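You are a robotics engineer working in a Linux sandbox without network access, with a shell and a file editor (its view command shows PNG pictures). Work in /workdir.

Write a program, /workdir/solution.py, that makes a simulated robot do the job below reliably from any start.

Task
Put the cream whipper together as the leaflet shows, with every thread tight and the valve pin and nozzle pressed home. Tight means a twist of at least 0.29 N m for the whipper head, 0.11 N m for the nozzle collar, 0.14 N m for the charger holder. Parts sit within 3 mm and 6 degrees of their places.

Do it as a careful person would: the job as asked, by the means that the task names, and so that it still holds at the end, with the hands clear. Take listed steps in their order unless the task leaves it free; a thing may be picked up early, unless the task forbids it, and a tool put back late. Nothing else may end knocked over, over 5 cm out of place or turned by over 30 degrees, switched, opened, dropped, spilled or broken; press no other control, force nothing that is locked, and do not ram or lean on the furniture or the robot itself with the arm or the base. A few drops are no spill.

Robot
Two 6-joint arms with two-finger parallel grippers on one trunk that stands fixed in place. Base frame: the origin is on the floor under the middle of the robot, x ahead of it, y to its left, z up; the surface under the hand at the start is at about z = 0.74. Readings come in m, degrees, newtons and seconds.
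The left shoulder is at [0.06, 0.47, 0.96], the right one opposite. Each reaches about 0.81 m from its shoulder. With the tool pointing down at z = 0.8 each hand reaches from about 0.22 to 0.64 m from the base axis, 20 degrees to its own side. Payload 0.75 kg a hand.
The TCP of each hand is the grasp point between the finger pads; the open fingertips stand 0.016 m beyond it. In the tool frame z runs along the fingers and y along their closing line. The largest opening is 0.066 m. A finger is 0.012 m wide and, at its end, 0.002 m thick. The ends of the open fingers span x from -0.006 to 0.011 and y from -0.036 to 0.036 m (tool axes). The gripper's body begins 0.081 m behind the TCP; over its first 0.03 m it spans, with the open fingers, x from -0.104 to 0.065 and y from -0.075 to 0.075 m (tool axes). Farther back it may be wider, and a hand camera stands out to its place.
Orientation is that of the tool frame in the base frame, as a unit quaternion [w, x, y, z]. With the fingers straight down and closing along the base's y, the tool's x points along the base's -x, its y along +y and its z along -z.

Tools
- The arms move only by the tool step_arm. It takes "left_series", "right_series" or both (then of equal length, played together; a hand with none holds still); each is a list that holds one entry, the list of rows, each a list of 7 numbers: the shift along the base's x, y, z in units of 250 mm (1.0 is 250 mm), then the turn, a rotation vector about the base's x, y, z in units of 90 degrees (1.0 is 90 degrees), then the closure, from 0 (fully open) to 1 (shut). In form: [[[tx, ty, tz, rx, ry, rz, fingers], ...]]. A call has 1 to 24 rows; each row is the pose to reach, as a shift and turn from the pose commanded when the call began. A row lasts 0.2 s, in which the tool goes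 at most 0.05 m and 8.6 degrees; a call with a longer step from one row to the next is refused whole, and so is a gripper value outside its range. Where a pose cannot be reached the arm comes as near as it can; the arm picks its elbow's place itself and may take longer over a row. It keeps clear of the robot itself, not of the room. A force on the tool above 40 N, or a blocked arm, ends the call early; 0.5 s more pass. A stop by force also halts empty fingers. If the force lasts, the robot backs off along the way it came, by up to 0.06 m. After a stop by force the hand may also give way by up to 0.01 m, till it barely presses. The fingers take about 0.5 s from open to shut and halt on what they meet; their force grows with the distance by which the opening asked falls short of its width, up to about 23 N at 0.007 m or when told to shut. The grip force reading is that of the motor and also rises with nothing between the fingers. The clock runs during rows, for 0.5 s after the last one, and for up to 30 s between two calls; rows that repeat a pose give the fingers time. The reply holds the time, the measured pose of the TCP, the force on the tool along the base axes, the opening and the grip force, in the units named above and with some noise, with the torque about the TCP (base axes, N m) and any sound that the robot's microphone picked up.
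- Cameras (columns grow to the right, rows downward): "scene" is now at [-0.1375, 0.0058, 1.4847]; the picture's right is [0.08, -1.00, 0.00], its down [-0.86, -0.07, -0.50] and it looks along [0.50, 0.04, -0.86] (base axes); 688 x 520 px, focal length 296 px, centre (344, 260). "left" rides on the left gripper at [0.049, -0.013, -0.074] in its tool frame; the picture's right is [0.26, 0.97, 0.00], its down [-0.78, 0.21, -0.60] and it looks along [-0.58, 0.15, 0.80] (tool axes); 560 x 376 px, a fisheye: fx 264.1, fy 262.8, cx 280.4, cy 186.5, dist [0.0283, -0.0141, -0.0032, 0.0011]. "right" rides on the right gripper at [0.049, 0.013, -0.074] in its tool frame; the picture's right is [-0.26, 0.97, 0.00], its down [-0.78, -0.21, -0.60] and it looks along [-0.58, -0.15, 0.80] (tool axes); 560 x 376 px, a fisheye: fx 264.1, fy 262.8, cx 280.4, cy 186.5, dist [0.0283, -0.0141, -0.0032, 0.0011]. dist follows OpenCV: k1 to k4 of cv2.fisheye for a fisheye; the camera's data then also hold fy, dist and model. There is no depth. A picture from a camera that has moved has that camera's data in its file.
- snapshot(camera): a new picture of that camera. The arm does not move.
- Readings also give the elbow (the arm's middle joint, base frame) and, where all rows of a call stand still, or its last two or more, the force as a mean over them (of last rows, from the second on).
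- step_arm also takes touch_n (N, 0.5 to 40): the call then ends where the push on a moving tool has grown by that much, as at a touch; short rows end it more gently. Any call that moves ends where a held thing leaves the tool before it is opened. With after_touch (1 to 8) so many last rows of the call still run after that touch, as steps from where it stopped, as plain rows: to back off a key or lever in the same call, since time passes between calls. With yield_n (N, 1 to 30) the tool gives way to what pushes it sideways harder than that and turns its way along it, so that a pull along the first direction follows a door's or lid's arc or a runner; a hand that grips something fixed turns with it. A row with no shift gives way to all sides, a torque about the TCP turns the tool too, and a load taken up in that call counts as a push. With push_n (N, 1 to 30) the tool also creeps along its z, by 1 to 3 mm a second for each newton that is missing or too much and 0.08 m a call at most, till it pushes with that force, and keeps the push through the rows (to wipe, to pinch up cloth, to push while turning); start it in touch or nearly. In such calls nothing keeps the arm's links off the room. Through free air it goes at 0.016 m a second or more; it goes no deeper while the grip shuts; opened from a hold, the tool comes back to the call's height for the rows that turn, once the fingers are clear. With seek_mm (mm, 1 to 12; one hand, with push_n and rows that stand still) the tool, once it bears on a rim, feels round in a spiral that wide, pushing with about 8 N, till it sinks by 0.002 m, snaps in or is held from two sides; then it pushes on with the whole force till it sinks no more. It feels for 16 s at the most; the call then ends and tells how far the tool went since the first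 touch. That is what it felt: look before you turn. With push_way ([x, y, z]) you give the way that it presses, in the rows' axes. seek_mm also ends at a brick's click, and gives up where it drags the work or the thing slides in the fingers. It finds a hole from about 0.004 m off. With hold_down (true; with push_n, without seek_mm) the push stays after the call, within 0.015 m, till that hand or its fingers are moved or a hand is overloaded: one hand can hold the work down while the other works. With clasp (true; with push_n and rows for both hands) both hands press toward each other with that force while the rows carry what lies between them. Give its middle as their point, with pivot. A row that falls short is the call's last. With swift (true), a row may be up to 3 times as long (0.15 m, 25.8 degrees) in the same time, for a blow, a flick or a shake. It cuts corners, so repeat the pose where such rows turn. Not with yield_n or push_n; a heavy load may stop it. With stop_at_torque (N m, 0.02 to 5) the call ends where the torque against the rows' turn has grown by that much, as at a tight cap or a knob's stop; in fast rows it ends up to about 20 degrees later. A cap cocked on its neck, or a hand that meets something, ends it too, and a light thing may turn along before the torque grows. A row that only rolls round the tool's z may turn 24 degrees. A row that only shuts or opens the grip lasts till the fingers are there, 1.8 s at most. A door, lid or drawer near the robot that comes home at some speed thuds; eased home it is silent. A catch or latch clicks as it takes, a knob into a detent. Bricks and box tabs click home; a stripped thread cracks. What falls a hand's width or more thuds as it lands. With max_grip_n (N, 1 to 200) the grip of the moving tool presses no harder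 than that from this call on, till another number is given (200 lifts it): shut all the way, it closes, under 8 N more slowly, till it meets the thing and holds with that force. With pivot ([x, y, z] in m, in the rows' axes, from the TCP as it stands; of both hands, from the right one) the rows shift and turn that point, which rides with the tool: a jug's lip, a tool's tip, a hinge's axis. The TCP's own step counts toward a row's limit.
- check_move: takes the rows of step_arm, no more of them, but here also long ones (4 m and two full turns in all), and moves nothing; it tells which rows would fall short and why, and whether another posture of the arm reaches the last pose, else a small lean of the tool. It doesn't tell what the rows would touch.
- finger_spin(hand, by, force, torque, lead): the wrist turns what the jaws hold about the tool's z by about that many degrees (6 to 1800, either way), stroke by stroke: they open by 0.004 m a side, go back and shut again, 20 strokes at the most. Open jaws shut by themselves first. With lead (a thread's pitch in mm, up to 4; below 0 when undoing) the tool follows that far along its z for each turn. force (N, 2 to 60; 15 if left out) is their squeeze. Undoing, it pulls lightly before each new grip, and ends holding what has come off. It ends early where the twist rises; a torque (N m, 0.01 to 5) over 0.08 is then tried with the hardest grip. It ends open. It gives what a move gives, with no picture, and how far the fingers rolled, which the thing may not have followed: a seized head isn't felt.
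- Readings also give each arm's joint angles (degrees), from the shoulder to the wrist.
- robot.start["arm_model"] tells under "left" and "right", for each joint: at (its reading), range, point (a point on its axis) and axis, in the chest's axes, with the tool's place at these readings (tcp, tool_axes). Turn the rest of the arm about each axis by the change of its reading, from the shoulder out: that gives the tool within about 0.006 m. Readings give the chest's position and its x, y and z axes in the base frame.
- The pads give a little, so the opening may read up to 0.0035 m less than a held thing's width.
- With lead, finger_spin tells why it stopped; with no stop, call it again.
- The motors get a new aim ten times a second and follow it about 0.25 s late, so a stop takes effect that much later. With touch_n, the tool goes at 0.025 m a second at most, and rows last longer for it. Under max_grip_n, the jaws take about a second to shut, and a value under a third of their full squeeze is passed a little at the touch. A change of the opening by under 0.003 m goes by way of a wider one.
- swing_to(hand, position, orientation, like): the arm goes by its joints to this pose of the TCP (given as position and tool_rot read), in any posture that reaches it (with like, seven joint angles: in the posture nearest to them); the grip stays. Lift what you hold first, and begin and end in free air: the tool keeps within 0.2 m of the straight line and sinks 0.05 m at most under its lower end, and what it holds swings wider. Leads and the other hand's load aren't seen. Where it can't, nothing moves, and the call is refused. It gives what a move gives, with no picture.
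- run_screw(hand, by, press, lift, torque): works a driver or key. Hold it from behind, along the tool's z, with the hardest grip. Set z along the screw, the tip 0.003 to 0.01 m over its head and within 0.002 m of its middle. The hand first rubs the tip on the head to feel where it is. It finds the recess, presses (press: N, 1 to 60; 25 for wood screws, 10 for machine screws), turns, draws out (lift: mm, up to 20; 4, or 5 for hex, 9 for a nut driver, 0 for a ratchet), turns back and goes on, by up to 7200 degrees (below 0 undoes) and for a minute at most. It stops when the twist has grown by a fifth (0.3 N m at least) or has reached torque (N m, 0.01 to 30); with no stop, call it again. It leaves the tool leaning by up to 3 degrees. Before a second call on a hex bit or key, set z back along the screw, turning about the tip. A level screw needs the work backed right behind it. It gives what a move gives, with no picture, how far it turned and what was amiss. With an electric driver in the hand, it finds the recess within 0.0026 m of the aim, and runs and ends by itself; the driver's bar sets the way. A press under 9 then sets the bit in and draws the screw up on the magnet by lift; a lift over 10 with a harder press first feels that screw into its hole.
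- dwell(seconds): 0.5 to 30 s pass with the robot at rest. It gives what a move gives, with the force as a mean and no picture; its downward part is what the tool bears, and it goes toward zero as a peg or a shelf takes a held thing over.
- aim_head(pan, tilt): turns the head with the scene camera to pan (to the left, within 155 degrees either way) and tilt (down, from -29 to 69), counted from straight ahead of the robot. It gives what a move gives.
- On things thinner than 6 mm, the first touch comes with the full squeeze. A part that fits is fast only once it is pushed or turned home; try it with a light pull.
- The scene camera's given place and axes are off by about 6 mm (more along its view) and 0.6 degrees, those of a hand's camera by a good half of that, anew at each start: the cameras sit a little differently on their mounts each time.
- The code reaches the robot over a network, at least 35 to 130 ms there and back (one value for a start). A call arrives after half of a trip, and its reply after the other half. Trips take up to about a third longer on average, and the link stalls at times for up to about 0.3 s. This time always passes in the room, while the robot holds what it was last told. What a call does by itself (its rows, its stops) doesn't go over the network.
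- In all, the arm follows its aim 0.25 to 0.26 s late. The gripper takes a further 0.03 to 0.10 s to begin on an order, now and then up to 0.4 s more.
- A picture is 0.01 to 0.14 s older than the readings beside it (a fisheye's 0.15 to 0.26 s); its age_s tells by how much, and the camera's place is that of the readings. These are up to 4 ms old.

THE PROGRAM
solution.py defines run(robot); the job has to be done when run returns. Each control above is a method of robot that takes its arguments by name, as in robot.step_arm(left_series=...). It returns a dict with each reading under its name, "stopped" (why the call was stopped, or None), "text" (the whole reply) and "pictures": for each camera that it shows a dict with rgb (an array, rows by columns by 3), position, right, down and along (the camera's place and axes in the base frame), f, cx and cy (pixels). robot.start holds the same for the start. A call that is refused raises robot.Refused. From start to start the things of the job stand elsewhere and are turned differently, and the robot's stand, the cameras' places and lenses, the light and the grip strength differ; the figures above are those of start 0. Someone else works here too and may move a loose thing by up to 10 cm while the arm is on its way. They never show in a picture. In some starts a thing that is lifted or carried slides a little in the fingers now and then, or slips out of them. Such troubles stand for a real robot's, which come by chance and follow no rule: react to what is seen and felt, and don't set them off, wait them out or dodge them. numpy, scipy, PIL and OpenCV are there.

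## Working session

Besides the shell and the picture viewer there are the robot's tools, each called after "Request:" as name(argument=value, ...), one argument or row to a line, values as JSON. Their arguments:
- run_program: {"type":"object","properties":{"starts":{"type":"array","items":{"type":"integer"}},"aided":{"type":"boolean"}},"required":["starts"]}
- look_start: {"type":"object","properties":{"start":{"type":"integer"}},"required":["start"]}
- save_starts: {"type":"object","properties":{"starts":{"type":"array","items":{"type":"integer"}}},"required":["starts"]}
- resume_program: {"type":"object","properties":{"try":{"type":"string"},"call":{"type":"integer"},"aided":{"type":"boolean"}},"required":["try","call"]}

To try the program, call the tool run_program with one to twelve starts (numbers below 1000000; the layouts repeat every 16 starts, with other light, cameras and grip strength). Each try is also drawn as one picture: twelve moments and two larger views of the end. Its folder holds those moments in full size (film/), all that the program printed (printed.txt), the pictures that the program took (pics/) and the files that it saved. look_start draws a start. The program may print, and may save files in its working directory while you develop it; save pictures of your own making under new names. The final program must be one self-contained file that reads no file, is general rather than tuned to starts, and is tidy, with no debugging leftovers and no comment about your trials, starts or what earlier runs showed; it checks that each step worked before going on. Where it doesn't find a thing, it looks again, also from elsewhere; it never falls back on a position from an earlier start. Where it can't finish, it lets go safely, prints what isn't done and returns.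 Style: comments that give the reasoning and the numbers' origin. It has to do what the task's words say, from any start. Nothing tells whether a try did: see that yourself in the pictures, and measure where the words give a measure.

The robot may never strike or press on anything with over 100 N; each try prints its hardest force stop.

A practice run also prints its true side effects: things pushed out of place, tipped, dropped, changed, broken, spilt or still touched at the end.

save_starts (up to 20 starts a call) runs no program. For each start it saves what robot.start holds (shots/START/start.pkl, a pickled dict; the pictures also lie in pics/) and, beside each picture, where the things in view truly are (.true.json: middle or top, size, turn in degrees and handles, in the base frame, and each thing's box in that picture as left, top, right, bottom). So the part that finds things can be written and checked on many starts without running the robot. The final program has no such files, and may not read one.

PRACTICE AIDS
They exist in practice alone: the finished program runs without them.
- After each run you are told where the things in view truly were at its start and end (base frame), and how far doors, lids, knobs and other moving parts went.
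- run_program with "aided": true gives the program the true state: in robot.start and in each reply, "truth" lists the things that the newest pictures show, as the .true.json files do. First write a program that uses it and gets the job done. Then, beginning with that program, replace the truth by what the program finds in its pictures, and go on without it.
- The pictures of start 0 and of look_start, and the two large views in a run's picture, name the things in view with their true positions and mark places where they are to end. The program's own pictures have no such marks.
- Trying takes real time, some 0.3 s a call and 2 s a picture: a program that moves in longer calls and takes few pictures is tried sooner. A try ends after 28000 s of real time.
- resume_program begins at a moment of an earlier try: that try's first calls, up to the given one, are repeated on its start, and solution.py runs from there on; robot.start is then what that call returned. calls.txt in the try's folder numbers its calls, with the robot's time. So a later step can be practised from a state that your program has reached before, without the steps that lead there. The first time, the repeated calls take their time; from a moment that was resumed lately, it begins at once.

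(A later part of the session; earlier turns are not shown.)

```bash
cd /workdir/dev/src; cat 10_kin.py 20_shapes.py 25_picture.py
```

```text
from itertools import product

import cv2
import numpy as np
from scipy.spatial import ConvexHull
from scipy.spatial.transform import Rotation

MM = 0.001
DEG = np.pi / 180
UP = np.array([0.0, 0.0, 1.0])
DOWN = np.diag([-1.0, 1.0, -1.0])  # fingers straight down, closing along the base's y
HANDS = ("left", "right")


class Trouble(Exception):
    """A step did not work out; whoever catches this looks again and retries, or gives up."""


# ---------------------------------------------------------------------------------------------
# Geometry. A pose is a 4 x 4 matrix; a twist is (rotation vector, shift) about a pose's origin.
# ---------------------------------------------------------------------------------------------

def rot_y(a):
    return np.array([[np.cos(a), 0, np.sin(a)], [0, 1, 0], [-np.sin(a), 0, np.cos(a)]])


def rot_z(a):
    return np.array([[np.cos(a), -np.sin(a), 0], [np.sin(a), np.cos(a), 0], [0, 0, 1]])


def rot_exp(v):
    return cv2.Rodrigues(np.asarray(v, float))[0]


def rot_log(R):
    return Rotation.from_matrix(R).as_rotvec()


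def skew(v):
    return np.array([[0, -v[2], v[1]], [v[2], 0, -v[0]], [-v[1], v[0], 0]])


def unit(v):
    return v / (np.linalg.norm(v, axis=-1, keepdims=True) + 1e-12)


def wrap(a):
    return (a + np.pi) % (2 * np.pi) - np.pi


def pose(p=(0, 0, 0), R=np.eye(3)):
    T = np.eye(4)
    T[:3, :3], T[:3, 3] = R, p
    return T


def inverse(T):
    return pose(-T[:3, :3].T @ T[:3, 3], T[:3, :3].T)


def carry(T, points):
    return np.asarray(points) @ T[:3, :3].T + T[:3, 3]


def shifted(T, d):
    return pose(T[:3, 3] + d, T[:3, :3])


def twisted(T, twist):
    return pose(T[:3, 3] + twist[3:], rot_exp(twist[:3]) @ T[:3, :3])


def twist_between(A, B):
    return np.r_[rot_log(B[:3, :3] @ A[:3, :3].T), B[:3, 3] - A[:3, 3]]


def turn_onto(a, b):
    """The smallest rotation that takes direction a to direction b."""
    axis = np.cross(a, b)
    return rot_exp(unit(axis) * np.arctan2(np.linalg.norm(axis), a @ b))


def yaw_of(T):
    return np.arctan2(T[1, 0], T[0, 0])


class Chain:
    """One arm's kinematics: base yaw, shoulder, elbow and a roll-pitch-roll wrist."""

    def __init__(self, model, chest):
        real = [0, 1, 3, 4, 5, 6]  # the model's third joint is a dummy
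        at = np.array(model["at"])[real] * DEG
        point = np.array(model["point"]) + chest
        self.limits = np.array(model["range"])[real] * DEG
        self.sign = np.sign(model["axis"][0][2])  # the two arms count mirrored
        self.shoulder = point[1]
        upper = point[3] - point[1]
        self.upper = np.linalg.norm(upper)
        self.fore = np.linalg.norm(point[5] - point[3])
        self.hand = np.linalg.norm(np.array(model["tcp"]) + chest - point[5])
        # The elbow sits off the upper arm's line by a fixed angle.
        self.bend = np.arctan2(upper[:2] @ unit(point[5, :2] - point[1, :2]), upper[2]) - at[1]

    def frames(self, q):
        """The joints' axes, a point on each of them, and the tool's pose."""
        base = rot_z(self.sign * q[0])
        elbow = self.shoulder + (base @ rot_y(q[1] + self.bend))[:, 2] * self.upper
        fore = base @ rot_y(q[1] + q[2])
        wrist = elbow + fore[:, 2] * self.fore
        rolled = fore @ rot_z(self.sign * q[3])
        tool = rolled @ rot_y(q[4]) @ rot_z(self.sign * q[5])
        axes = np.array([self.sign * UP, base[:, 1], base[:, 1], self.sign * fore[:, 2],
                         rolled[:, 1], self.sign * tool[:, 2]])
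        points = np.array([self.shoulder, self.shoulder, elbow, wrist, wrist, wrist])
        return axes, points, pose(wrist + tool[:, 2] * self.hand, tool)

    def forward(self, q):
        return self.frames(q)[2]

    def jacobian(self, q):
        axes, points, T = self.frames(q)
        return np.vstack([axes.T, np.cross(axes, T[:3, 3] - points).T])

    def weight(self, q):
        """Gravity's torque on each joint, for upper arm, forearm and hand of 0.8, 0.7, 0.7 kg."""
        axes, points, T = self.frames(q)
        middles = [points[1:3].mean(0), points[2:4].mean(0), points[3] + 0.08 * T[:3, 2]]
        arms = np.cross(np.array(middles) - points[:, None], -9.81 * UP)
        carried = np.array([[0.8, 0.7, 0.7]] * 2 + [[0, 0.7, 0.7]] + [[0, 0, 0.7]] * 3)
        return np.einsum("jkc,jk,jc->j", arms, carried, axes)

    def solve(self, T):
        """Joint angles for a tool pose (elbow up, forearm rolled least), or None if too far."""
        w = T[:3, 3] - self.hand * T[:3, 2] - self.shoulder
        c = (w @ w - self.upper ** 2 - self.fore ** 2) / (2 * self.upper * self.fore)
        if abs(c) > 1:
            return None
        elbow, heading = np.arccos(c), np.arctan2(w[1], w[0])
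        lean = np.arctan2(np.hypot(w[0], w[1]), w[2]) - np.arctan2(
            self.fore * np.sin(elbow), self.upper + self.fore * np.cos(elbow))
        M = (rot_z(heading) @ rot_y(lean + elbow)).T @ T[:3, :3]
        side = 1.0 if M[0, 2] >= 0 else -1.0
        return np.array([self.sign * heading, lean - self.bend, elbow + self.bend,
                         self.sign * np.arctan2(side * M[1, 2], side * M[0, 2]),
                         side * np.arccos(np.clip(M[2, 2], -1, 1)),
                         self.sign * np.arctan2(side * M[2, 1], -side * M[2, 0])])

    def room(self, q):
        """The least angle to a joint's end; a nearly stretched elbow counts as an end."""
        stretch = (q[2] - self.bend - 12 * DEG) / 2
        return min((q - self.limits[:, 0]).min(), (self.limits[:, 1] - q).min(), stretch)

    def blend(self, q, T):
        """Joint readings come in 0.1 degree and the pose in 0.1 mm: this uses the best of both."""
        weight = 1 / np.r_[[0.08 * DEG] * 3, [0.1 * MM] * 3]
        J = self.jacobian(q) * weight[:, None]
        miss = twist_between(self.forward(q), T) * weight
        return q + np.linalg.solve(J.T @ J + np.eye(6) / (0.1 * DEG) ** 2, J.T @ miss)




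# ---------------------------------------------------------------------------------------------
# Shapes, measured in close pictures of the parts. Sizes are in mm; each part stands on z = 0
# the way up that it has in the leaflet.
# ---------------------------------------------------------------------------------------------

def block(x, y, z, rounding=0, R=np.eye(3)):
    """A box to keep clear of, by its spans in mm; `rounding` widens it all round its z."""
    spans = np.array([x, y, z]) * MM
    return pose(R @ spans.mean(1), R), np.ptp(spans, axis=1) / 2, rounding * MM


class Shape:
    """Turned solids about upright axes, plus straight edges.

    A solid is (x, y, profile). The profile runs from the foot up the outside and down the
    inside, as (radius, height, shows): `shows` has "c" if the circle there makes a good edge in
    a picture, and "s" if the side from there to the next point makes a good silhouette.
    A line is (from, to, facing): it only shows from the side that `facing` points to.
    """

    def __init__(self, colour, solids=(), lines=(), blocks=()):
        self.colour, self.blocks, self.bulges = colour, list(blocks), list(blocks)
        self.circles, self.sides, walls = [], [], [np.zeros((0, 6))]
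        for x, y, profile in solids:
            for (r0, z0, shows), (r1, z1, _) in zip(profile, profile[1:] + profile[:1]):
                wall = np.array([x, y, r0, z0, r1, z1 + 1e-3 * (z0 == z1)]) * MM
                if r0 or r1:
                    walls.append(wall[None])
                if "c" in shows:
                    self.circles.append(wall[:4])
                if "s" in shows:
                    self.sides.append(wall)
                if z1 > z0 and r0:
                    self.blocks.append(block((x, x), (y, y), (z0, z1), max(r0, r1)))
        self.walls = np.vstack(walls)
        self.lines = [(np.array(a) * MM, np.array(b) * MM, np.array(n)) for a, b, n in lines]
        ring = np.arange(16) * np.pi / 8
        self.hull = np.array([(x + r * np.cos(a), y + r * np.sin(a), z)
                              for x, y, r, z in self.walls[:, :4] for a in ring]
                             + [end for line in self.lines for end in line[:2]])
        self.height = self.hull[:, 2].max()
        self.radius = max((r for _, _, r, _ in self.circles), default=0)
        self.middle = UP * self.height / 2

    def resting(self, spot, R):
        """The pose, turned by R, in which it rests on the point `spot` with its middle over it."""
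        return pose(spot - (R @ self.middle) * [1, 1, 0] - UP * (self.hull @ R[2]).min(), R)

    def outline(self, eye, step):
        """Points on the edges seen from `eye`, about `step` apart, and the edges' directions."""
        points, tangents = [], []

        def straight(a, b):
            n = int(np.clip(np.linalg.norm(b - a) / step, 2, 20))
            points.append(a + np.outer((np.arange(n) + 1) / (n + 1), b - a))
            tangents.append(np.tile(unit(b - a), (n, 1)))

        for x, y, r, z in self.circles:
            a = np.linspace(0, 2 * np.pi, int(np.clip(2 * np.pi * r / step, 8, 40)), endpoint=False)
            points.append(np.c_[x + r * np.cos(a), y + r * np.sin(a), z + 0 * a])
            tangents.append(np.c_[-np.sin(a), np.cos(a), 0 * a])
        for x, y, r0, z0, r1, z1 in self.sides:
            # A cone's silhouettes lie where the line of sight grazes it.
            graze = (r0 + (r1 - r0) * (eye[2] - z0) / (z1 - z0)) / np.hypot(eye[0] - x, eye[1] - y)
            for turn in (-1, 1) if abs(graze) < 0.95 else ():
                a = np.arctan2(eye[1] - y, eye[0] - x) + turn * np.arccos(graze)
                straight(*(np.array([x + r * np.cos(a), y + r * np.sin(a), z])
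                           for r, z in ((r0, z0), (r1, z1))))
        for a, b, facing in self.lines:
            if (eye - a) @ facing >= 0:
                straight(a, b)
        return np.vstack(points), np.vstack(tangents)

    def hides(self, points, eye):
        """Which points lie behind one of the solids' walls, as seen from `eye`."""
        x, y, r0, z0, r1, z1 = self.walls.T
        far = np.linalg.norm(eye - points, axis=1, keepdims=True)
        dx, dy, dz = ((eye - points) / far).T[..., None]
        px, py, pz = points[:, :1] - x, points[:, 1:2] - y, points[:, 2:]
        slope = (r1 - r0) / (z1 - z0)
        r = r0 + slope * (pz - z0)
        a = dx * dx + dy * dy - (slope * dz) ** 2 + 1e-12
        b = px * dx + py * dy - r * slope * dz
        square = b * b - a * (px * px + py * py - r * r)
        hidden = np.zeros(len(points), bool)
        for root in (-1, 1):
            t = (root * np.sqrt(np.maximum(square, 0)) - b) / a
            along = (pz + t * dz - z0) / (z1 - z0)
            hidden |= ((square > 0) & (t > MM) & (t < far) & (along >= 0) & (along <= 1)).any(1)
        return hidden


def visible_edges(shown, hiding, eye, focal):
    """The edges, some 4 pixels apart, of (shape, pose) pairs that other such pairs don't hide."""
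    points, tangents = [], []
    for shape, T in shown:
        own = carry(inverse(T), eye)
        at, along = shape.outline(own, 4 * np.linalg.norm(own - shape.middle) / focal)
        points.append(carry(T, at))
        tangents.append(along @ T[:3, :3].T)
    points, tangents = np.vstack(points), np.vstack(tangents)
    for shape, T in hiding:
        into = inverse(T)
        seen = ~shape.hides(carry(into, points), carry(into, eye))
        points, tangents = points[seen], tangents[seen]
    return points, tangents


def tray_lines():
    """A side's foot bounds the blue where its wall faces the camera, else its top does."""
    lines = []
    for turn, (foot, top, half) in enumerate([(133.9, 135, 83), (94.6, 95, 123)] * 2):
        R = rot_z(turn * np.pi / 2)
        for out, z, way in ((foot, 0, 1), (top, 12.2, -1)):
            lines.append((R @ [out, -half, z], R @ [out, half, z], way * R[:, 0]))
    return lines


def loop_lines(*corners):
    return [(a, b, (0, 0, 0)) for a, b in zip(corners, corners[1:] + corners[:1])]


def finger_shape(width):
    """Both fingers' outlines in the tool's frame: the far edge, the tip and the back."""
    lines = []
    for side in (-1, 1):
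        for a, b, facing in (((-2.9, 0.1, 14), (-24.1, 6.0, -45), -side),
                             ((7, 0, 16.5), (-2, 0, 16.5), -side),
                             ((8.45, 3.45, 13), (14.1, 15.4, -15), 0)):
            a, b = ((x, side * (width / MM / 2 + y), z) for x, y, z in (a, b))
            lines.append((a, b, (0, facing, 0)))
    return Shape(None, lines=lines)


# What one finger covers in its camera's picture, as two convex lumps: blade and knuckle.
# The second number counts outward from the pad.
FINGER_LUMPS = [np.array(lump) * MM for lump in (
    [(-2.5, 0, 16.5), (8, 0, 16.5), (8, 2.5, 16.5), (-2.5, 2.5, 16.5), (-32, 8, -67),
     (16, 4, -25), (16, 20, -25), (-32, 30, -67), (16, 8, -67), (16, 30, -67)],
    [(x, y, z) for x, z in ((14, -24), (22, -28), (26, -36), (26, -46), (14, -67), (0, -40))
     for y in (4 - (z + 24) / 10, 22 - (z + 24) / 2.5)])]


def lever_lines():
    """The head's lever, a wedge. A top edge shows well only with the head's top behind it."""
    def corner(side, y, z):
        return 7 * side, y, z
    lines = [(corner(-1, y, z), corner(1, y, z), facing) for y, z, facing in (
        (14, 36.4, (0, 1, 0)), (14, 31.3, (0, -1, 0)), (35.6, 39.8, (0, -1, 1)))]
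    for side in (-1, 1):
        lines += [(corner(side, 14, 36.4), corner(side, 35.6, 39.8), (-side, 0, 0)),
                  (corner(side, 14, 31.3), corner(side, 25.8, 31.3), (side, 0, 0)),
                  (corner(side, 25.8, 31.3), corner(side, 36.5, 38.8), (side, 0, 0))]
    return lines


TRAY_HALF, TRAY_FLOOR = np.array([135, 95]) * MM, 4 * MM
OUTLET, INLET = -14, 16  # along the head's x; its lever points along its y

SHAPES = {
    "tray": Shape("blue", lines=tray_lines(), blocks=[
        *(block((-133, 133), (y, y), (0, 12), 2) for y in (-93, 93)),
        *(block((x, x), (-93, 93), (0, 12), 2) for x in (-133, 133)),
        # A socket and a peg, 5 mm off the middle one way or the other as the tray is turned.
        *(block((-5, 5), (y, y), (0, 18), 9) for y in (-50, 50))]),
    "leaflet": Shape(None, lines=loop_lines((-209.7, -95.8, 5), (209.7, -95.8, 5),
                                            (209.7, 54, 265), (-209.7, 54, 265)), blocks=[
        block((-210, 210), (-96, 97), (0, 10)),
        block((-210, 210), (-86, -30), (-44, 258), 0, rot_exp([-30 * DEG, 0, 0]))]),
    "bottle": Shape(None, [(0, 0, [
        (0, 0, ""), (32.2, 0, "c"), (33, 1, "s"), (33, 124.5, "c"), (30.9, 129.5, "c"),
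        (23.5, 129.5, "s"), (23.5, 151.3, "c"), (21.9, 151.3, "c"), (21.9, 100, ""), (0, 100, "")])]),
    "gasket": Shape("red", [(0, 0, [
        (25.3, 0, "c"), (29.7, 0, "c"), (29.7, 7.4, "c"), (25.3, 7.4, "c")])]),
    "sieve": Shape(None, [(0, 0, [
        (0, 0, ""), (19.2, 0, "c"), (20, 1, "s"), (20, 23.3, ""), (23.2, 23.3, "cs"),
        (23.3, 31.3, "c"), (17.6, 31.3, "c"), (17.6, 3, ""), (0, 3, "")])]),
    "head": Shape(None, [
        (0, 0, [(0, 0, ""), (30, 0, "cs"), (30, 29.4, "c"), (27.4, 31.3, "c"), (0, 31.3, "")]),
        (OUTLET, 0, [(0, 31.3, ""), (8.1, 31.3, "cs"), (8, 41.2, ""), (7.7, 41.7, "c"),
                     (5.5, 41.7, "c"), (5.5, 31.3, "")]),
        (INLET, 0, [(0, 31.3, ""), (5.9, 31.3, "cs"), (5.9, 43.5, ""), (4.8, 44.4, "c"),
                    (0, 44.4, "")])],
        lever_lines(), [block((-7, 7), (14, 36.5), (31, 40))]),
    "pin": Shape("brass", [(0, 0, [
        (0, 0, ""), (3.6, 0, "c"), (4.6, 1, "s"), (4.6, 9.8, ""), (6, 9.8, "cs"), (6, 21.1, "c"),
        (5.4, 22, "c"), (0, 22, "")])]),
    "collar": Shape("black", [(0, 0, [
        (0, 0, ""), (12, 0, "cs"), (12, 27.6, "c"), (6, 27.6, "s"), (6, 37.6, ""), (4.7, 38.5, "c"),
        (0, 38.5, "")])]),
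    "nozzle": Shape("red", [(0, 0, [
        (0, 0, ""), (9.2, 0, "cs"), (9.2, 12.6, "s"), (6.9, 29.5, "c"), (4.7, 29.5, "c"),
        (4.7, 5, ""), (0, 5, "")])]),
    "holder": Shape(None, [(0, 0, [
        (0, 0, ""), (12.5, 0, "cs"), (12.4, 78, ""), (6.9, 85.8, "c"), (0, 85.8, "")])]),
}
PARTS = ("bottle", "gasket", "sieve", "head", "pin", "collar", "nozzle", "holder")


# ---------------------------------------------------------------------------------------------
# Pictures.
# ---------------------------------------------------------------------------------------------

class Picture:
    """One picture with its lens, its colours sorted into classes and its edges."""

    BINS = 12  # edge directions are told apart in steps of 15 degrees

    def __init__(self, camera, data):
        self.camera = camera
        self.focal = np.array([data["f"], data.get("fy", data["f"])])
        self.centre = np.array([data["cx"], data["cy"]])
        self.fisheye = data["dist"] if data.get("model") == "fisheye" else None
        left, _, right = np.linalg.svd(np.array([data[k] for k in ("right", "down", "along")]).T)
        self.pose = pose(data["position"], left @ right)
        rgb = np.asarray(data["rgb"], np.float32)
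        self.size = np.array(rgb.shape[1::-1])
        # The lens blurs in linear light, so only there does an edge keep its place.
        self.light = cv2.GaussianBlur((rgb / 255) ** 2.2, (0, 0), 0.5)
        soft = cv2.GaussianBlur(rgb, (0, 0), 0.8)
        self.colours = self.sort_colours(soft)
        # A coloured part's edges lie within 3 pixels of its colour; steel takes on any.
        self.tints = {name: cv2.dilate(np.uint8(mask), np.ones((7, 7))) > 0
                      for name, mask in [*self.colours.items(), (None, soft[..., 0] >= 0)]}
        # Edges must stand out of the grain, which the median slope of the picture measures.
        dx, dy = cv2.Sobel(soft, cv2.CV_32F, 1, 0), cv2.Sobel(soft, cv2.CV_32F, 0, 1)
        self.grain = np.median(np.hypot(dx, dy).max(2)[soft.mean(2) > 40])
        self.edges = self.edge_distances(soft, 6 + 1.5 * self.grain)
        self.clear = np.ones(rgb.shape[:2], np.uint8)  # 0 where the robot is in the way
        if self.fisheye is not None:
            v, u = np.indices(rgb.shape[:2])
            self.clear[np.hypot(u - self.centre[0], v - self.centre[1]) > 1.06 * self.focal[0]] = 0

    @staticmethod
    def sort_colours(soft):
        """Red, brass, blue and black pixels. Most of the room is grey, which sets the white."""
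        level = np.log(soft + 8)
        grey = level.mean(2)
        red, blue = (level[..., k] - level[..., 1] for k in (0, 2))
        lit = (grey > np.log(60)) & (grey < np.log(230))
        red, blue = red - np.median(red[lit]), blue - np.median(blue[lit])
        around = cv2.morphologyEx(grey, cv2.MORPH_CLOSE, np.ones((61, 61)))
        return {"red": (red > 0.3) & (red > -2 * blue),
                "brass": (blue < -0.2) & (red > 0) & (red < -2 * blue),
                "blue": (blue > 0.2) & (red < -0.15),
                "black": (grey < around - 0.45) & (grey < np.log(85)) & (blue < 0.3) & (red < 0.2)}

    def edge_distances(self, soft, least):
        """For each direction, every pixel's distance from the nearest edge that runs so."""
        dx, dy = cv2.Sobel(soft, cv2.CV_32F, 1, 0), cv2.Sobel(soft, cv2.CV_32F, 0, 1)
        edge = cv2.Canny(dx.astype(np.int16), dy.astype(np.int16), least, 1.8 * least,
                         L2gradient=True) > 0
        twice = np.arctan2(np.atleast_3d(2 * dx * dy).sum(2), np.atleast_3d(dx * dx - dy * dy).sum(2))
        return np.array([cv2.distanceTransform(np.uint8(
            ~edge | (abs(wrap(twice - 2 * np.pi * k / self.BINS)) > 40 * DEG)), cv2.DIST_L2, 5)
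            for k in range(self.BINS)])

    def pixels(self, points):
        X = (points - self.pose[:3, 3]) @ self.pose[:3, :3]
        if self.fisheye is None:
            return X[..., :2] / np.maximum(X[..., 2:], MM) * self.focal + self.centre
        r = np.hypot(X[..., :1], X[..., 1:2]) + 1e-12
        angle = np.minimum(np.arctan2(r, X[..., 2:]), 1.7)
        bent = angle * np.polyval([*self.fisheye[::-1], 1], angle * angle)
        return X[..., :2] * (bent / r) * self.focal + self.centre

    def slopes(self, points):
        """The points' pixels, and how these change as the points shift."""
        uv = self.pixels(points + np.eye(4, 3)[:, None] * 1e-6)
        return uv[3], np.moveaxis(uv[:3] - uv[3], 0, -1) / 1e-6

    def normals(self, points, tangents):
        t = unit(self.pixels(points + 0.1 * MM * tangents) - self.pixels(points))
        return np.stack([t[..., 1], -t[..., 0]], -1)

    def at(self, layer, uv, *first):
        """A layer's values at these pixels; off the picture, those of its border."""
        u, v = np.moveaxis(np.clip(uv + 0.5, 0, self.size - 1).astype(int), -1, 0)
        return layer[(*first, v, u)]

    def shows(self, uv, clear):
        return ((uv > 3) & (uv < self.size - 4)).all(-1) & (self.at(clear, uv) > 0)

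    def gaps(self, edges, uv, normals):
        turn = np.arctan2(normals[..., 1], normals[..., 0]) / np.pi
        return self.at(edges, uv, np.round(turn * self.BINS).astype(int) % self.BINS)

    def cover(self, clear, points, margin):
        """Blanks what the convex lump round these points covers, and `margin` pixels more."""
        # The outline is convex on a flat film; a fisheye then bends its sides.
        eye = self.pose[:3, 3]
        toward = turn_onto(UP, unit(points.mean(0) - eye))
        X = (points - eye) @ toward
        X = X / np.maximum(X[:, 2:], MM)
        rim = X[ConvexHull(X[:, :2]).vertices]
        rim = np.linspace(unit(rim), unit(np.roll(rim, -1, 0)), 8, axis=1).reshape(-1, 3)
        if toward[:, 2] @ self.pose[:3, 2] > 0:
            rim = np.clip(self.pixels(eye + rim @ toward.T), -3000, 3000).round().astype(np.int32)
            cv2.fillPoly(clear, [rim], 0)
            cv2.polylines(clear, [rim], True, 0, 2 * margin)

    def snap(self, uv, normals, reach):
        """How far along each normal the likeliest edge lies, and whether there is one."""
        steps = np.arange(-reach - 1, reach + 1.1, 0.5)
        line = np.float32(uv[:, None] + steps[:, None] * normals[:, None])
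        light = cv2.remap(self.light, line, None, cv2.INTER_CUBIC, borderMode=cv2.BORDER_REPLICATE)
        slope = np.linalg.norm(light[:, 2:] - light[:, :-2], axis=2)
        level = 255 * np.maximum(light, 0) ** (1 / 2.2)
        contrast = abs(level[:, 3:-1] - level[:, 1:-3]).max(2)
        before, here, after, steps = slope[:, :-2], slope[:, 1:-1], slope[:, 2:], steps[2:-2]
        peak = (here > before) & (here >= after) & (contrast > 0.8 + self.grain / 5)
        worth = peak * np.sqrt(contrast) * np.exp(-(steps / reach) ** 2)
        best = np.arange(len(uv)), worth.argmax(1)
        bend = np.minimum(before - 2 * here + after, -1e-9)[best]
        return steps[best[1]] + 0.25 * (before - after)[best] / bend, worth[best] > 0
```

```bash
cd /workdir/dev/src; cat 30_world.py 35_find.py
```

```text
# ---------------------------------------------------------------------------------------------
# What is where. One Kalman filter holds the things' poses together with the robot's own errors
# (joint offsets, camera mounts), so every picture of a known shape also calibrates the arm.
# ---------------------------------------------------------------------------------------------

def spread(tilt=0.0, yaw=0.0, flat=0.0, z=0.0):
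    """A twist's standard deviations from degrees and mm."""
    return np.array([tilt * DEG, tilt * DEG, yaw * DEG, flat * MM, flat * MM, z * MM])


TABLE_Z = 0.74
FITS = 0.55  # a thing is seen when this share of its edges is found
PRIORS = {
    "joints": np.array([2, 2, 2, 3, 3, 4]) * DEG,  # the task: 2 to 6 degrees at the fingers
    "flex": spread(0.15, 0.15, 1.0, 1.0),  # what joint offsets do not explain; it fades with travel
    "camera": spread(0.3, 0.3, 3, 3),  # the task: half of the scene camera's error
    "scene": spread(0.6, 0.6, 6, 8),
    "table": spread(z=4),
}


class World:
    def __init__(self, link):
        self.link = link
        self.random = np.random.default_rng(0)
        names = [hand + " " + kind for hand in HANDS for kind in ("joints", "flex", "camera")]
        names += ["scene", "table", *SHAPES]
        self.slot = {name: slice(6 * k, 6 * k + 6) for k, name in enumerate(names)}
        self.x = np.zeros(6 * len(names))
        self.cov = np.diag(np.concatenate(
            [PRIORS.get(name.split()[-1], np.zeros(6)) for name in names]) ** 2)
        # Each frame is a twist in x away from `base`, its pose in its parent's frame.
        self.base, self.parent = {"table": pose(UP * TABLE_Z)}, {"table": None}
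        self.unseen = 0  # while parts are being looked for, the arms stay above this height
        self.last = {hand: link.drives[hand].q for hand in HANDS}
        for hand in HANDS:
            given = Picture(hand, link.robot.start["pictures"][hand]).pose
            self.base[hand + " camera"] = inverse(self.pose(hand)) @ given
            self.parent[hand + " camera"] = hand

    # -- frames ---------------------------------------------------------------------------------

    def frame(self, name):
        """A frame's pose, and the Jacobian of its twist by the state."""
        J = np.zeros((6, len(self.x)))
        if name is None:
            return np.eye(4), J
        if name in HANDS:
            drive, joints, flex = self.link.drives[name], *(
                self.slot[name + kind] for kind in (" joints", " flex"))
            q = drive.q + self.x[joints]
            J[:, joints], J[:, flex] = drive.chain.jacobian(q), np.eye(6)
            return twisted(drive.chain.forward(q), self.x[flex]), J
        above, J = self.frame(self.parent[name])
        T = above @ self.local(name)
        J[3:] -= skew(T[:3, 3] - above[:3, 3]) @ J[:3]
        J[:, self.slot[name]] += np.kron(np.eye(2), above[:3, :3])
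        return T, J

    def pose(self, name):
        return self.frame(name)[0]

    def local(self, name):
        return twisted(self.base[name], self.x[self.slot[name]])

    def things(self):
        return [name for name in SHAPES if name in self.parent]

    def rides_on(self, name, other):
        return name == other or (self.parent.get(name) and self.rides_on(self.parent[name], other))

    def lowest(self, name):
        """The thing that stands on the table and bears this one."""
        return name if self.parent[name] not in SHAPES else self.lowest(self.parent[name])

    def riders(self, name):
        """The thing itself and all that it bears."""
        return [other for other in self.things() if self.rides_on(other, name)]

    def ground(self, spots):
        """The height over the table of what a thing would stand on there: the table or the tray."""
        inside = abs(carry(inverse(self.local("tray")), spots)[..., :2]) < TRAY_HALF
        return TRAY_FLOOR * inside.all(-1)

    def put(self, name, parent, local, doubt):
        """Sets a frame anew, forgetting what was known of it."""
        slot = self.slot[name]
        self.parent[name], self.base[name], self.x[slot] = parent, local, 0
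        self.cov[slot], self.cov[:, slot] = 0, 0
        self.loosen(name, doubt)

    def stand(self, name, P, doubt):
        """Enters a thing as resting on the table in about this pose, give or take `doubt` mm."""
        shape, upright = SHAPES[name], P[2, 2] > 0.9
        spot = carry(P, shape.middle) * [1, 1, 0]
        P = shape.resting(spot + UP * self.ground(spot), rot_z(yaw_of(P)) if upright else P[:3, :3])
        self.put(name, "table", P, spread(0, 4, doubt, 0) if upright else spread(5, 8, doubt, 1.5))

    def loosen(self, name, doubt, about=None):
        """Adds doubt; its turns are about the frame's origin, or a point in the parent's frame."""
        root = np.diag(doubt)
        if about is not None:
            root[3:] -= skew(self.local(name)[:3, 3] - about) @ root[:3]
        self.cov[self.slot[name], self.slot[name]] += root @ root.T

    def hand_over(self, name, parent):
        """Lets a thing ride on another frame from now on, where it is."""
        (T, J), (above, K) = self.frame(name), self.frame(parent)
        K[3:] -= skew(T[:3, 3] - above[:3, 3]) @ K[:3]
        F = np.eye(len(self.x))
        F[self.slot[name]] = np.kron(np.eye(2), above[:3, :3].T) @ (J - K)
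        self.cov = F @ self.cov @ F.T
        self.parent[name], self.base[name] = parent, inverse(above) @ T
        self.x[self.slot[name]] = 0

    def fade(self):
        """After travel, the error that an arm had at its last place no longer holds."""
        for hand, drive in self.link.drives.items():
            keep = np.exp(-np.linalg.norm(drive.q - self.last[hand]) / (60 * DEG))
            slot = self.slot[hand + " flex"]
            self.x[slot] *= keep
            self.cov[slot] *= keep
            self.cov[:, slot] *= keep
            self.loosen(hand + " flex", PRIORS["flex"] * np.sqrt(1 - keep ** 2))
            self.last[hand] = drive.q

    # -- matching shapes to pictures --------------------------------------------------------------

    def aim(self, picture):
        """Gives the picture its camera's present pose; returns that pose's Jacobian."""
        picture.pose, J = self.frame("scene" if picture.camera == "scene"
                                     else picture.camera + " camera")
        return J

    def group(self, names, frame):
        """These things as (shape, pose in that frame) pairs."""
        into = inverse(self.pose(frame))
        return [(SHAPES[name], into @ self.pose(name)) for name in names]

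    def outline(self, picture, name):
        """The edges that nothing known hides, of a thing or a hand's fingers, in its own frame."""
        if name in HANDS:
            shape, hiding = finger_shape(self.link.drives[name].width), []
        else:
            shape, hiding = SHAPES[name], self.group(self.things(), name)
        eye = carry(inverse(self.pose(name)), picture.pose[:3, 3])
        return visible_edges([(shape, pose())], hiding, eye, picture.focal[0])

    def project(self, picture, name, points, tangents):
        """Pixels and normals of a thing's points, and the pixels' Jacobian by the state."""
        K = self.aim(picture)
        T, J = self.frame(name)
        points = carry(T, points)
        uv, slope = picture.slopes(points)
        own, camera = (np.concatenate([np.cross((points - origin[:3, 3])[:, None], slope), slope], -1)
                       for origin in (T, picture.pose))
        return uv, picture.normals(points, tangents @ T[:3, :3].T), own @ J - camera @ K

    def guess(self, picture, edges, uv, normals, moves):
        """The best-matching state in standard deviations from the mean, by narrowing samples."""
        _, size, ways = np.linalg.svd(moves.reshape(-1, moves.shape[-1]), full_matrices=False)
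        size = size[:6] / np.sqrt(len(uv))
        ways = ways[:6][size > 0.6]
        if not len(ways):
            return np.zeros(moves.shape[-1])
        size, moves = size[:len(ways)], moves @ ways.T
        best, blur = np.zeros((1, len(ways))), 1.5 * size[0]
        while blur > 0.5:
            noise = self.random.normal(size=(1200, len(ways))) * np.minimum(1.5, blur / size)
            tried = np.vstack([best, best[np.arange(1200) % len(best)] + noise])
            at = uv + np.einsum("pck,hk->hpc", moves, tried)
            near = np.exp(-(picture.gaps(edges, at, normals) / max(1.3, blur / 4)) ** 2)
            score = np.where(picture.shows(at, picture.clear), near, 0.3).mean(1)
            best = tried[np.argsort(0.012 * (tried ** 2).sum(1) - score)[:12]]
            blur /= 2.5
        return best[0] @ ways

    def fit(self, picture, name):
        """Matches one thing (or a hand's fingers) and updates the state if it fits.

        Returns the share of its edges that were found, or 0 if too little of it is in view.
        """
        self.aim(picture)
        points, tangents = self.outline(picture, name)
        uv, normals, J = self.project(picture, name, points, tangents)
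        if picture.shows(uv, picture.clear).sum() < max(10, 0.3 * len(uv)):
            return 0
        edges = picture.edges
        if name == "tray":
            blue = cv2.GaussianBlur(np.float32(picture.colours["blue"]) * 255, (0, 0), 1.2)
            edges = picture.edge_distances(blue, 100)
        variance, ways = np.linalg.eigh(self.cov)
        root = ways * np.sqrt(np.maximum(variance, 0))
        start, h = self.x, self.guess(picture, edges, uv, normals, J @ root)
        # A point is good to 0.4 pixel, and the shapes to 0.25 mm.
        far = np.linalg.norm(carry(self.pose(name), points) - picture.pose[:3, 3], axis=1)
        doubt = np.hypot(0.4, 0.25 * MM * picture.focal[0] / far)
        for reach in (3, 2, 2):
            self.x = start + root @ h
            uv, normals, J = self.project(picture, name, points, tangents)
            shown = picture.shows(uv, picture.clear)
            gap, found = picture.snap(uv, normals, reach)
            A = np.einsum("pc,pck->pk", normals, J) @ root
            wanted = np.where(found, gap, 0) + A @ h
            for _ in range(4):
                weight = (shown & found) / (doubt ** 2 + (wanted - A @ h) ** 2)
                information = np.eye(len(h)) + A.T @ (A * weight[:, None])
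                h = np.linalg.solve(information, A.T @ (weight * wanted))
        hits = shown & found & (abs(wanted - A @ h) < 0.3 + doubt)
        if name in PARTS:
            hits &= picture.at(picture.tints[SHAPES[name].colour], uv)
        share = hits.sum() / max(shown.sum(), 10) * (h @ h < 36)
        if share >= FITS:
            self.x, self.cov = start + root @ h, root @ np.linalg.solve(information, root.T)
        else:
            self.x = start
        self.aim(picture)
        return share

    def choose(self, picture, name, poses, doubt):
        """Matches a thing in each of these poses and keeps the best, if it fits."""
        x, cov = self.x, self.cov
        outcomes = [(FITS, x, cov, self.base[name])]
        for local in poses:
            self.x, self.cov = x.copy(), cov.copy()
            self.put(name, self.parent[name], local, doubt)
            outcomes.append((self.fit(picture, name), self.x, self.cov, local))
        _, self.x, self.cov, self.base[name] = max(outcomes, key=lambda outcome: outcome[0])
        return max(outcome[0] for outcome in outcomes[1:])

    def prepare(self, picture):
        """Calibrates a hand's camera on its own fingers, then blanks the fingers."""
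        self.fade()
        hand = picture.camera
        if hand == "scene":
            if "scene" not in self.base or not np.allclose(self.base["scene"], picture.pose, atol=0.002):
                self.put("scene", None, picture.pose, PRIORS["scene"])
        elif self.link.drives[hand].closure == 0:
            self.fit(picture, hand)
        self.aim(picture)
        if hand != "scene":
            half = self.link.drives[hand].width / 2
            for side in (-1, 1):
                for lump in FINGER_LUMPS:
                    lump = (lump + [0, half, 0]) * [1, side, 1]
                    picture.cover(picture.clear, carry(self.pose(hand), lump), 3)


# ---------------------------------------------------------------------------------------------
# Finding things whose place is not known: each shape is slid over the table, and scored by the
# share of its edges that the pictures bear out.
# ---------------------------------------------------------------------------------------------

def sheet(x, y, z, step):
    return np.stack(np.meshgrid(*(np.linspace(a, b, 1 + int(np.ceil((b - a) / step - 1e-6)))
                                  for a, b in (x, y, z))), -1).reshape(-1, 3)


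CELL, TILE = 3 * MM, 48 * MM  # a cell is a pixel of the scene camera; over a tile a view is linear
CHANCE = 0.35  # the share of edges that clutter matches
FAIR, SURE = 0.5, 0.68


class Finder:
    """Searches pictures whose cameras' poses are known to a few mm, in the table's frame."""

    def __init__(self, world, pictures):
        self.world, self.pictures = world, pictures
        self.table = world.pose("table")

    def match(self, group, P, reach, colour=None, slack=1.3):
        """Slides a group of shapes up to `reach` from P. Returns the best score and pose."""
        shifts = sheet((-reach, reach), (-reach, reach), (0, 0), CELL)
        side = int(np.sqrt(len(shifts)))
        shifts[:, 2] = self.world.ground(carry(P, group[0][0].middle) + shifts)
        T = self.table @ P
        total, count = np.zeros(len(shifts)), np.zeros(len(shifts))
        for picture in self.pictures:
            uv = picture.pixels(carry(T, group[0][0].middle))
            if not (abs(uv - picture.centre) < picture.size / 2 + 20).all():
                continue
            eye = carry(inverse(T), picture.pose[:3, 3])
            points, tangents = visible_edges(group, group, eye, picture.focal[0])
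            points = carry(T, points)
            uv, slopes = picture.slopes(points)
            at = uv + (shifts @ slopes.reshape(-1, 3).T).reshape(len(shifts), -1, 2)
            gaps = picture.gaps(picture.edges, at, picture.normals(points, tangents @ T[:3, :3].T))
            near = np.exp(-(gaps / slack) ** 2) * picture.at(picture.tints[colour], at)
            shown = picture.shows(at, picture.clear)
            score = (shown * (near - CHANCE)).sum(1).reshape(side, side)
            # Each view may be off by a cell.
            total += (score + 2 * cv2.dilate(score, np.ones((3, 3)))).ravel() / 3
            count += shown.sum(1)
        scores = CHANCE + total / (count + 30)  # few points prove little
        return scores.max(), shifted(P, shifts[scores.argmax()])

    def tiles(self, shape, area):
        """The tiles of this area round which at least half of the views show fitting edges."""
        spots = sheet(*area, (0, 0), TILE)
        votes = np.zeros(len(spots))
        for picture in self.pictures:
            edges = (picture.edges.min(0) == 0) & (picture.clear > 0) & picture.tints[shape.colour]
            free = cv2.distanceTransform(np.uint8(~edges), cv2.DIST_L2, 3)
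            uv, slopes = picture.slopes(carry(self.table, spots + shape.middle))
            reach = (0.7 * TILE + shape.radius) * np.linalg.norm(slopes, axis=2).max(1)
            votes += picture.shows(uv, picture.clear) * np.where(picture.at(free, uv) < reach, 1, -1)
        return spots[votes >= 0]

    def search(self, name, area, turns):
        """The best score and pose of a thing, with all that it bears, turned one of these ways."""
        world, shape = self.world, SHAPES[name]
        group = world.group(world.riders(name), name) if name in world.parent else [(shape, pose())]

        def best(spots, turns, reach):
            return max((self.match(group, shape.resting(spot, R), reach, shape.colour)
                        for spot in spots for R in turns), key=lambda found: found[0], default=(0, None))

        score, P = best(self.tiles(shape, area), turns, TILE / 2)
        if score and any(part.lines for part, _ in group):
            # The head is the one part whose turn about its own axis shows.
            spins = [P[:3, :3] @ rot_z(a) for a in np.arange(0, 360, 8) * DEG]
            score, P = best([carry(P, shape.middle) * [1, 1, 0]], spins, 4 * CELL)
        return score, P

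    def take_in(self, name, P):
        """Enters a find in the world, and blanks it so that no other thing claims its edges."""
        self.world.stand(name, P, 4)
        for picture, part in product(self.pictures, self.world.riders(name)):
            picture.cover(picture.clear, carry(self.world.pose(part), SHAPES[part].hull), 1)

    def on_table(self, uv, height):
        """The points at this height over the table that the scene camera has at these pixels."""
        picture = self.pictures[0]
        T = inverse(self.table) @ picture.pose
        rays = np.c_[(uv - picture.centre) / picture.focal, np.ones(len(uv))] @ T[:3, :3].T
        return T[:3, 3] + rays * (height - T[2, 3]) / rays[:, 2:]

    def tray(self):
        """The tray is the largest blue patch."""
        count, labels, stats, _ = cv2.connectedComponentsWithStats(
            cv2.morphologyEx(np.uint8(self.pictures[0].colours["blue"]), cv2.MORPH_OPEN, np.ones((3, 3))))
        if count > 1:
            patch = np.argwhere(labels == 1 + stats[1:, cv2.CC_STAT_AREA].argmax())[:, ::-1]
            middle, size, turn = cv2.minAreaRect(np.float32(self.on_table(patch, 6 * MM)[:, :2]))
            if np.allclose(sorted(size)[::-1], 2 * TRAY_HALF, atol=0.04):
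                return pose([*middle, 0], rot_z((turn + 90 * (size[0] < size[1])) * DEG))
        raise Trouble("the tray is not in view")

    def leaflet(self):
        """The leaflet stands behind the tray, facing the robot."""
        group, tray = [(SHAPES["leaflet"], pose())], self.world.local("tray")[:3, 3]
        spots = tray + sheet((0.12, 0.36), (-0.48, 0.48), (0, 0), TILE)
        score, P = max((self.match(group, pose(spot, rot_z(turn * DEG)), TILE / 2, slack=2.5)
                        for spot in spots for turn in range(-114, -65, 4)), key=lambda found: found[0])
        if score < FAIR:
            raise Trouble("the leaflet is not in view")
        return P

    def front(self):
        """The table's front edge: the first sharp step in brightness from the tray on."""
        picture, tray = self.pictures[0], self.world.local("tray")[:3, 3]
        xs = tray[0] - np.arange(0.11, 0.35, CELL)
        points = np.array([sheet((x, x), (-0.4, 0.2), (0, 0), 0.01) for x in xs])
        uv = picture.pixels(carry(self.table, points))
        across = picture.gaps(picture.edges, uv, picture.normals(carry(self.table, points), np.eye(3)[1]))
        return xs[np.argmax(np.median(across, axis=1) < 1.5)]
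```

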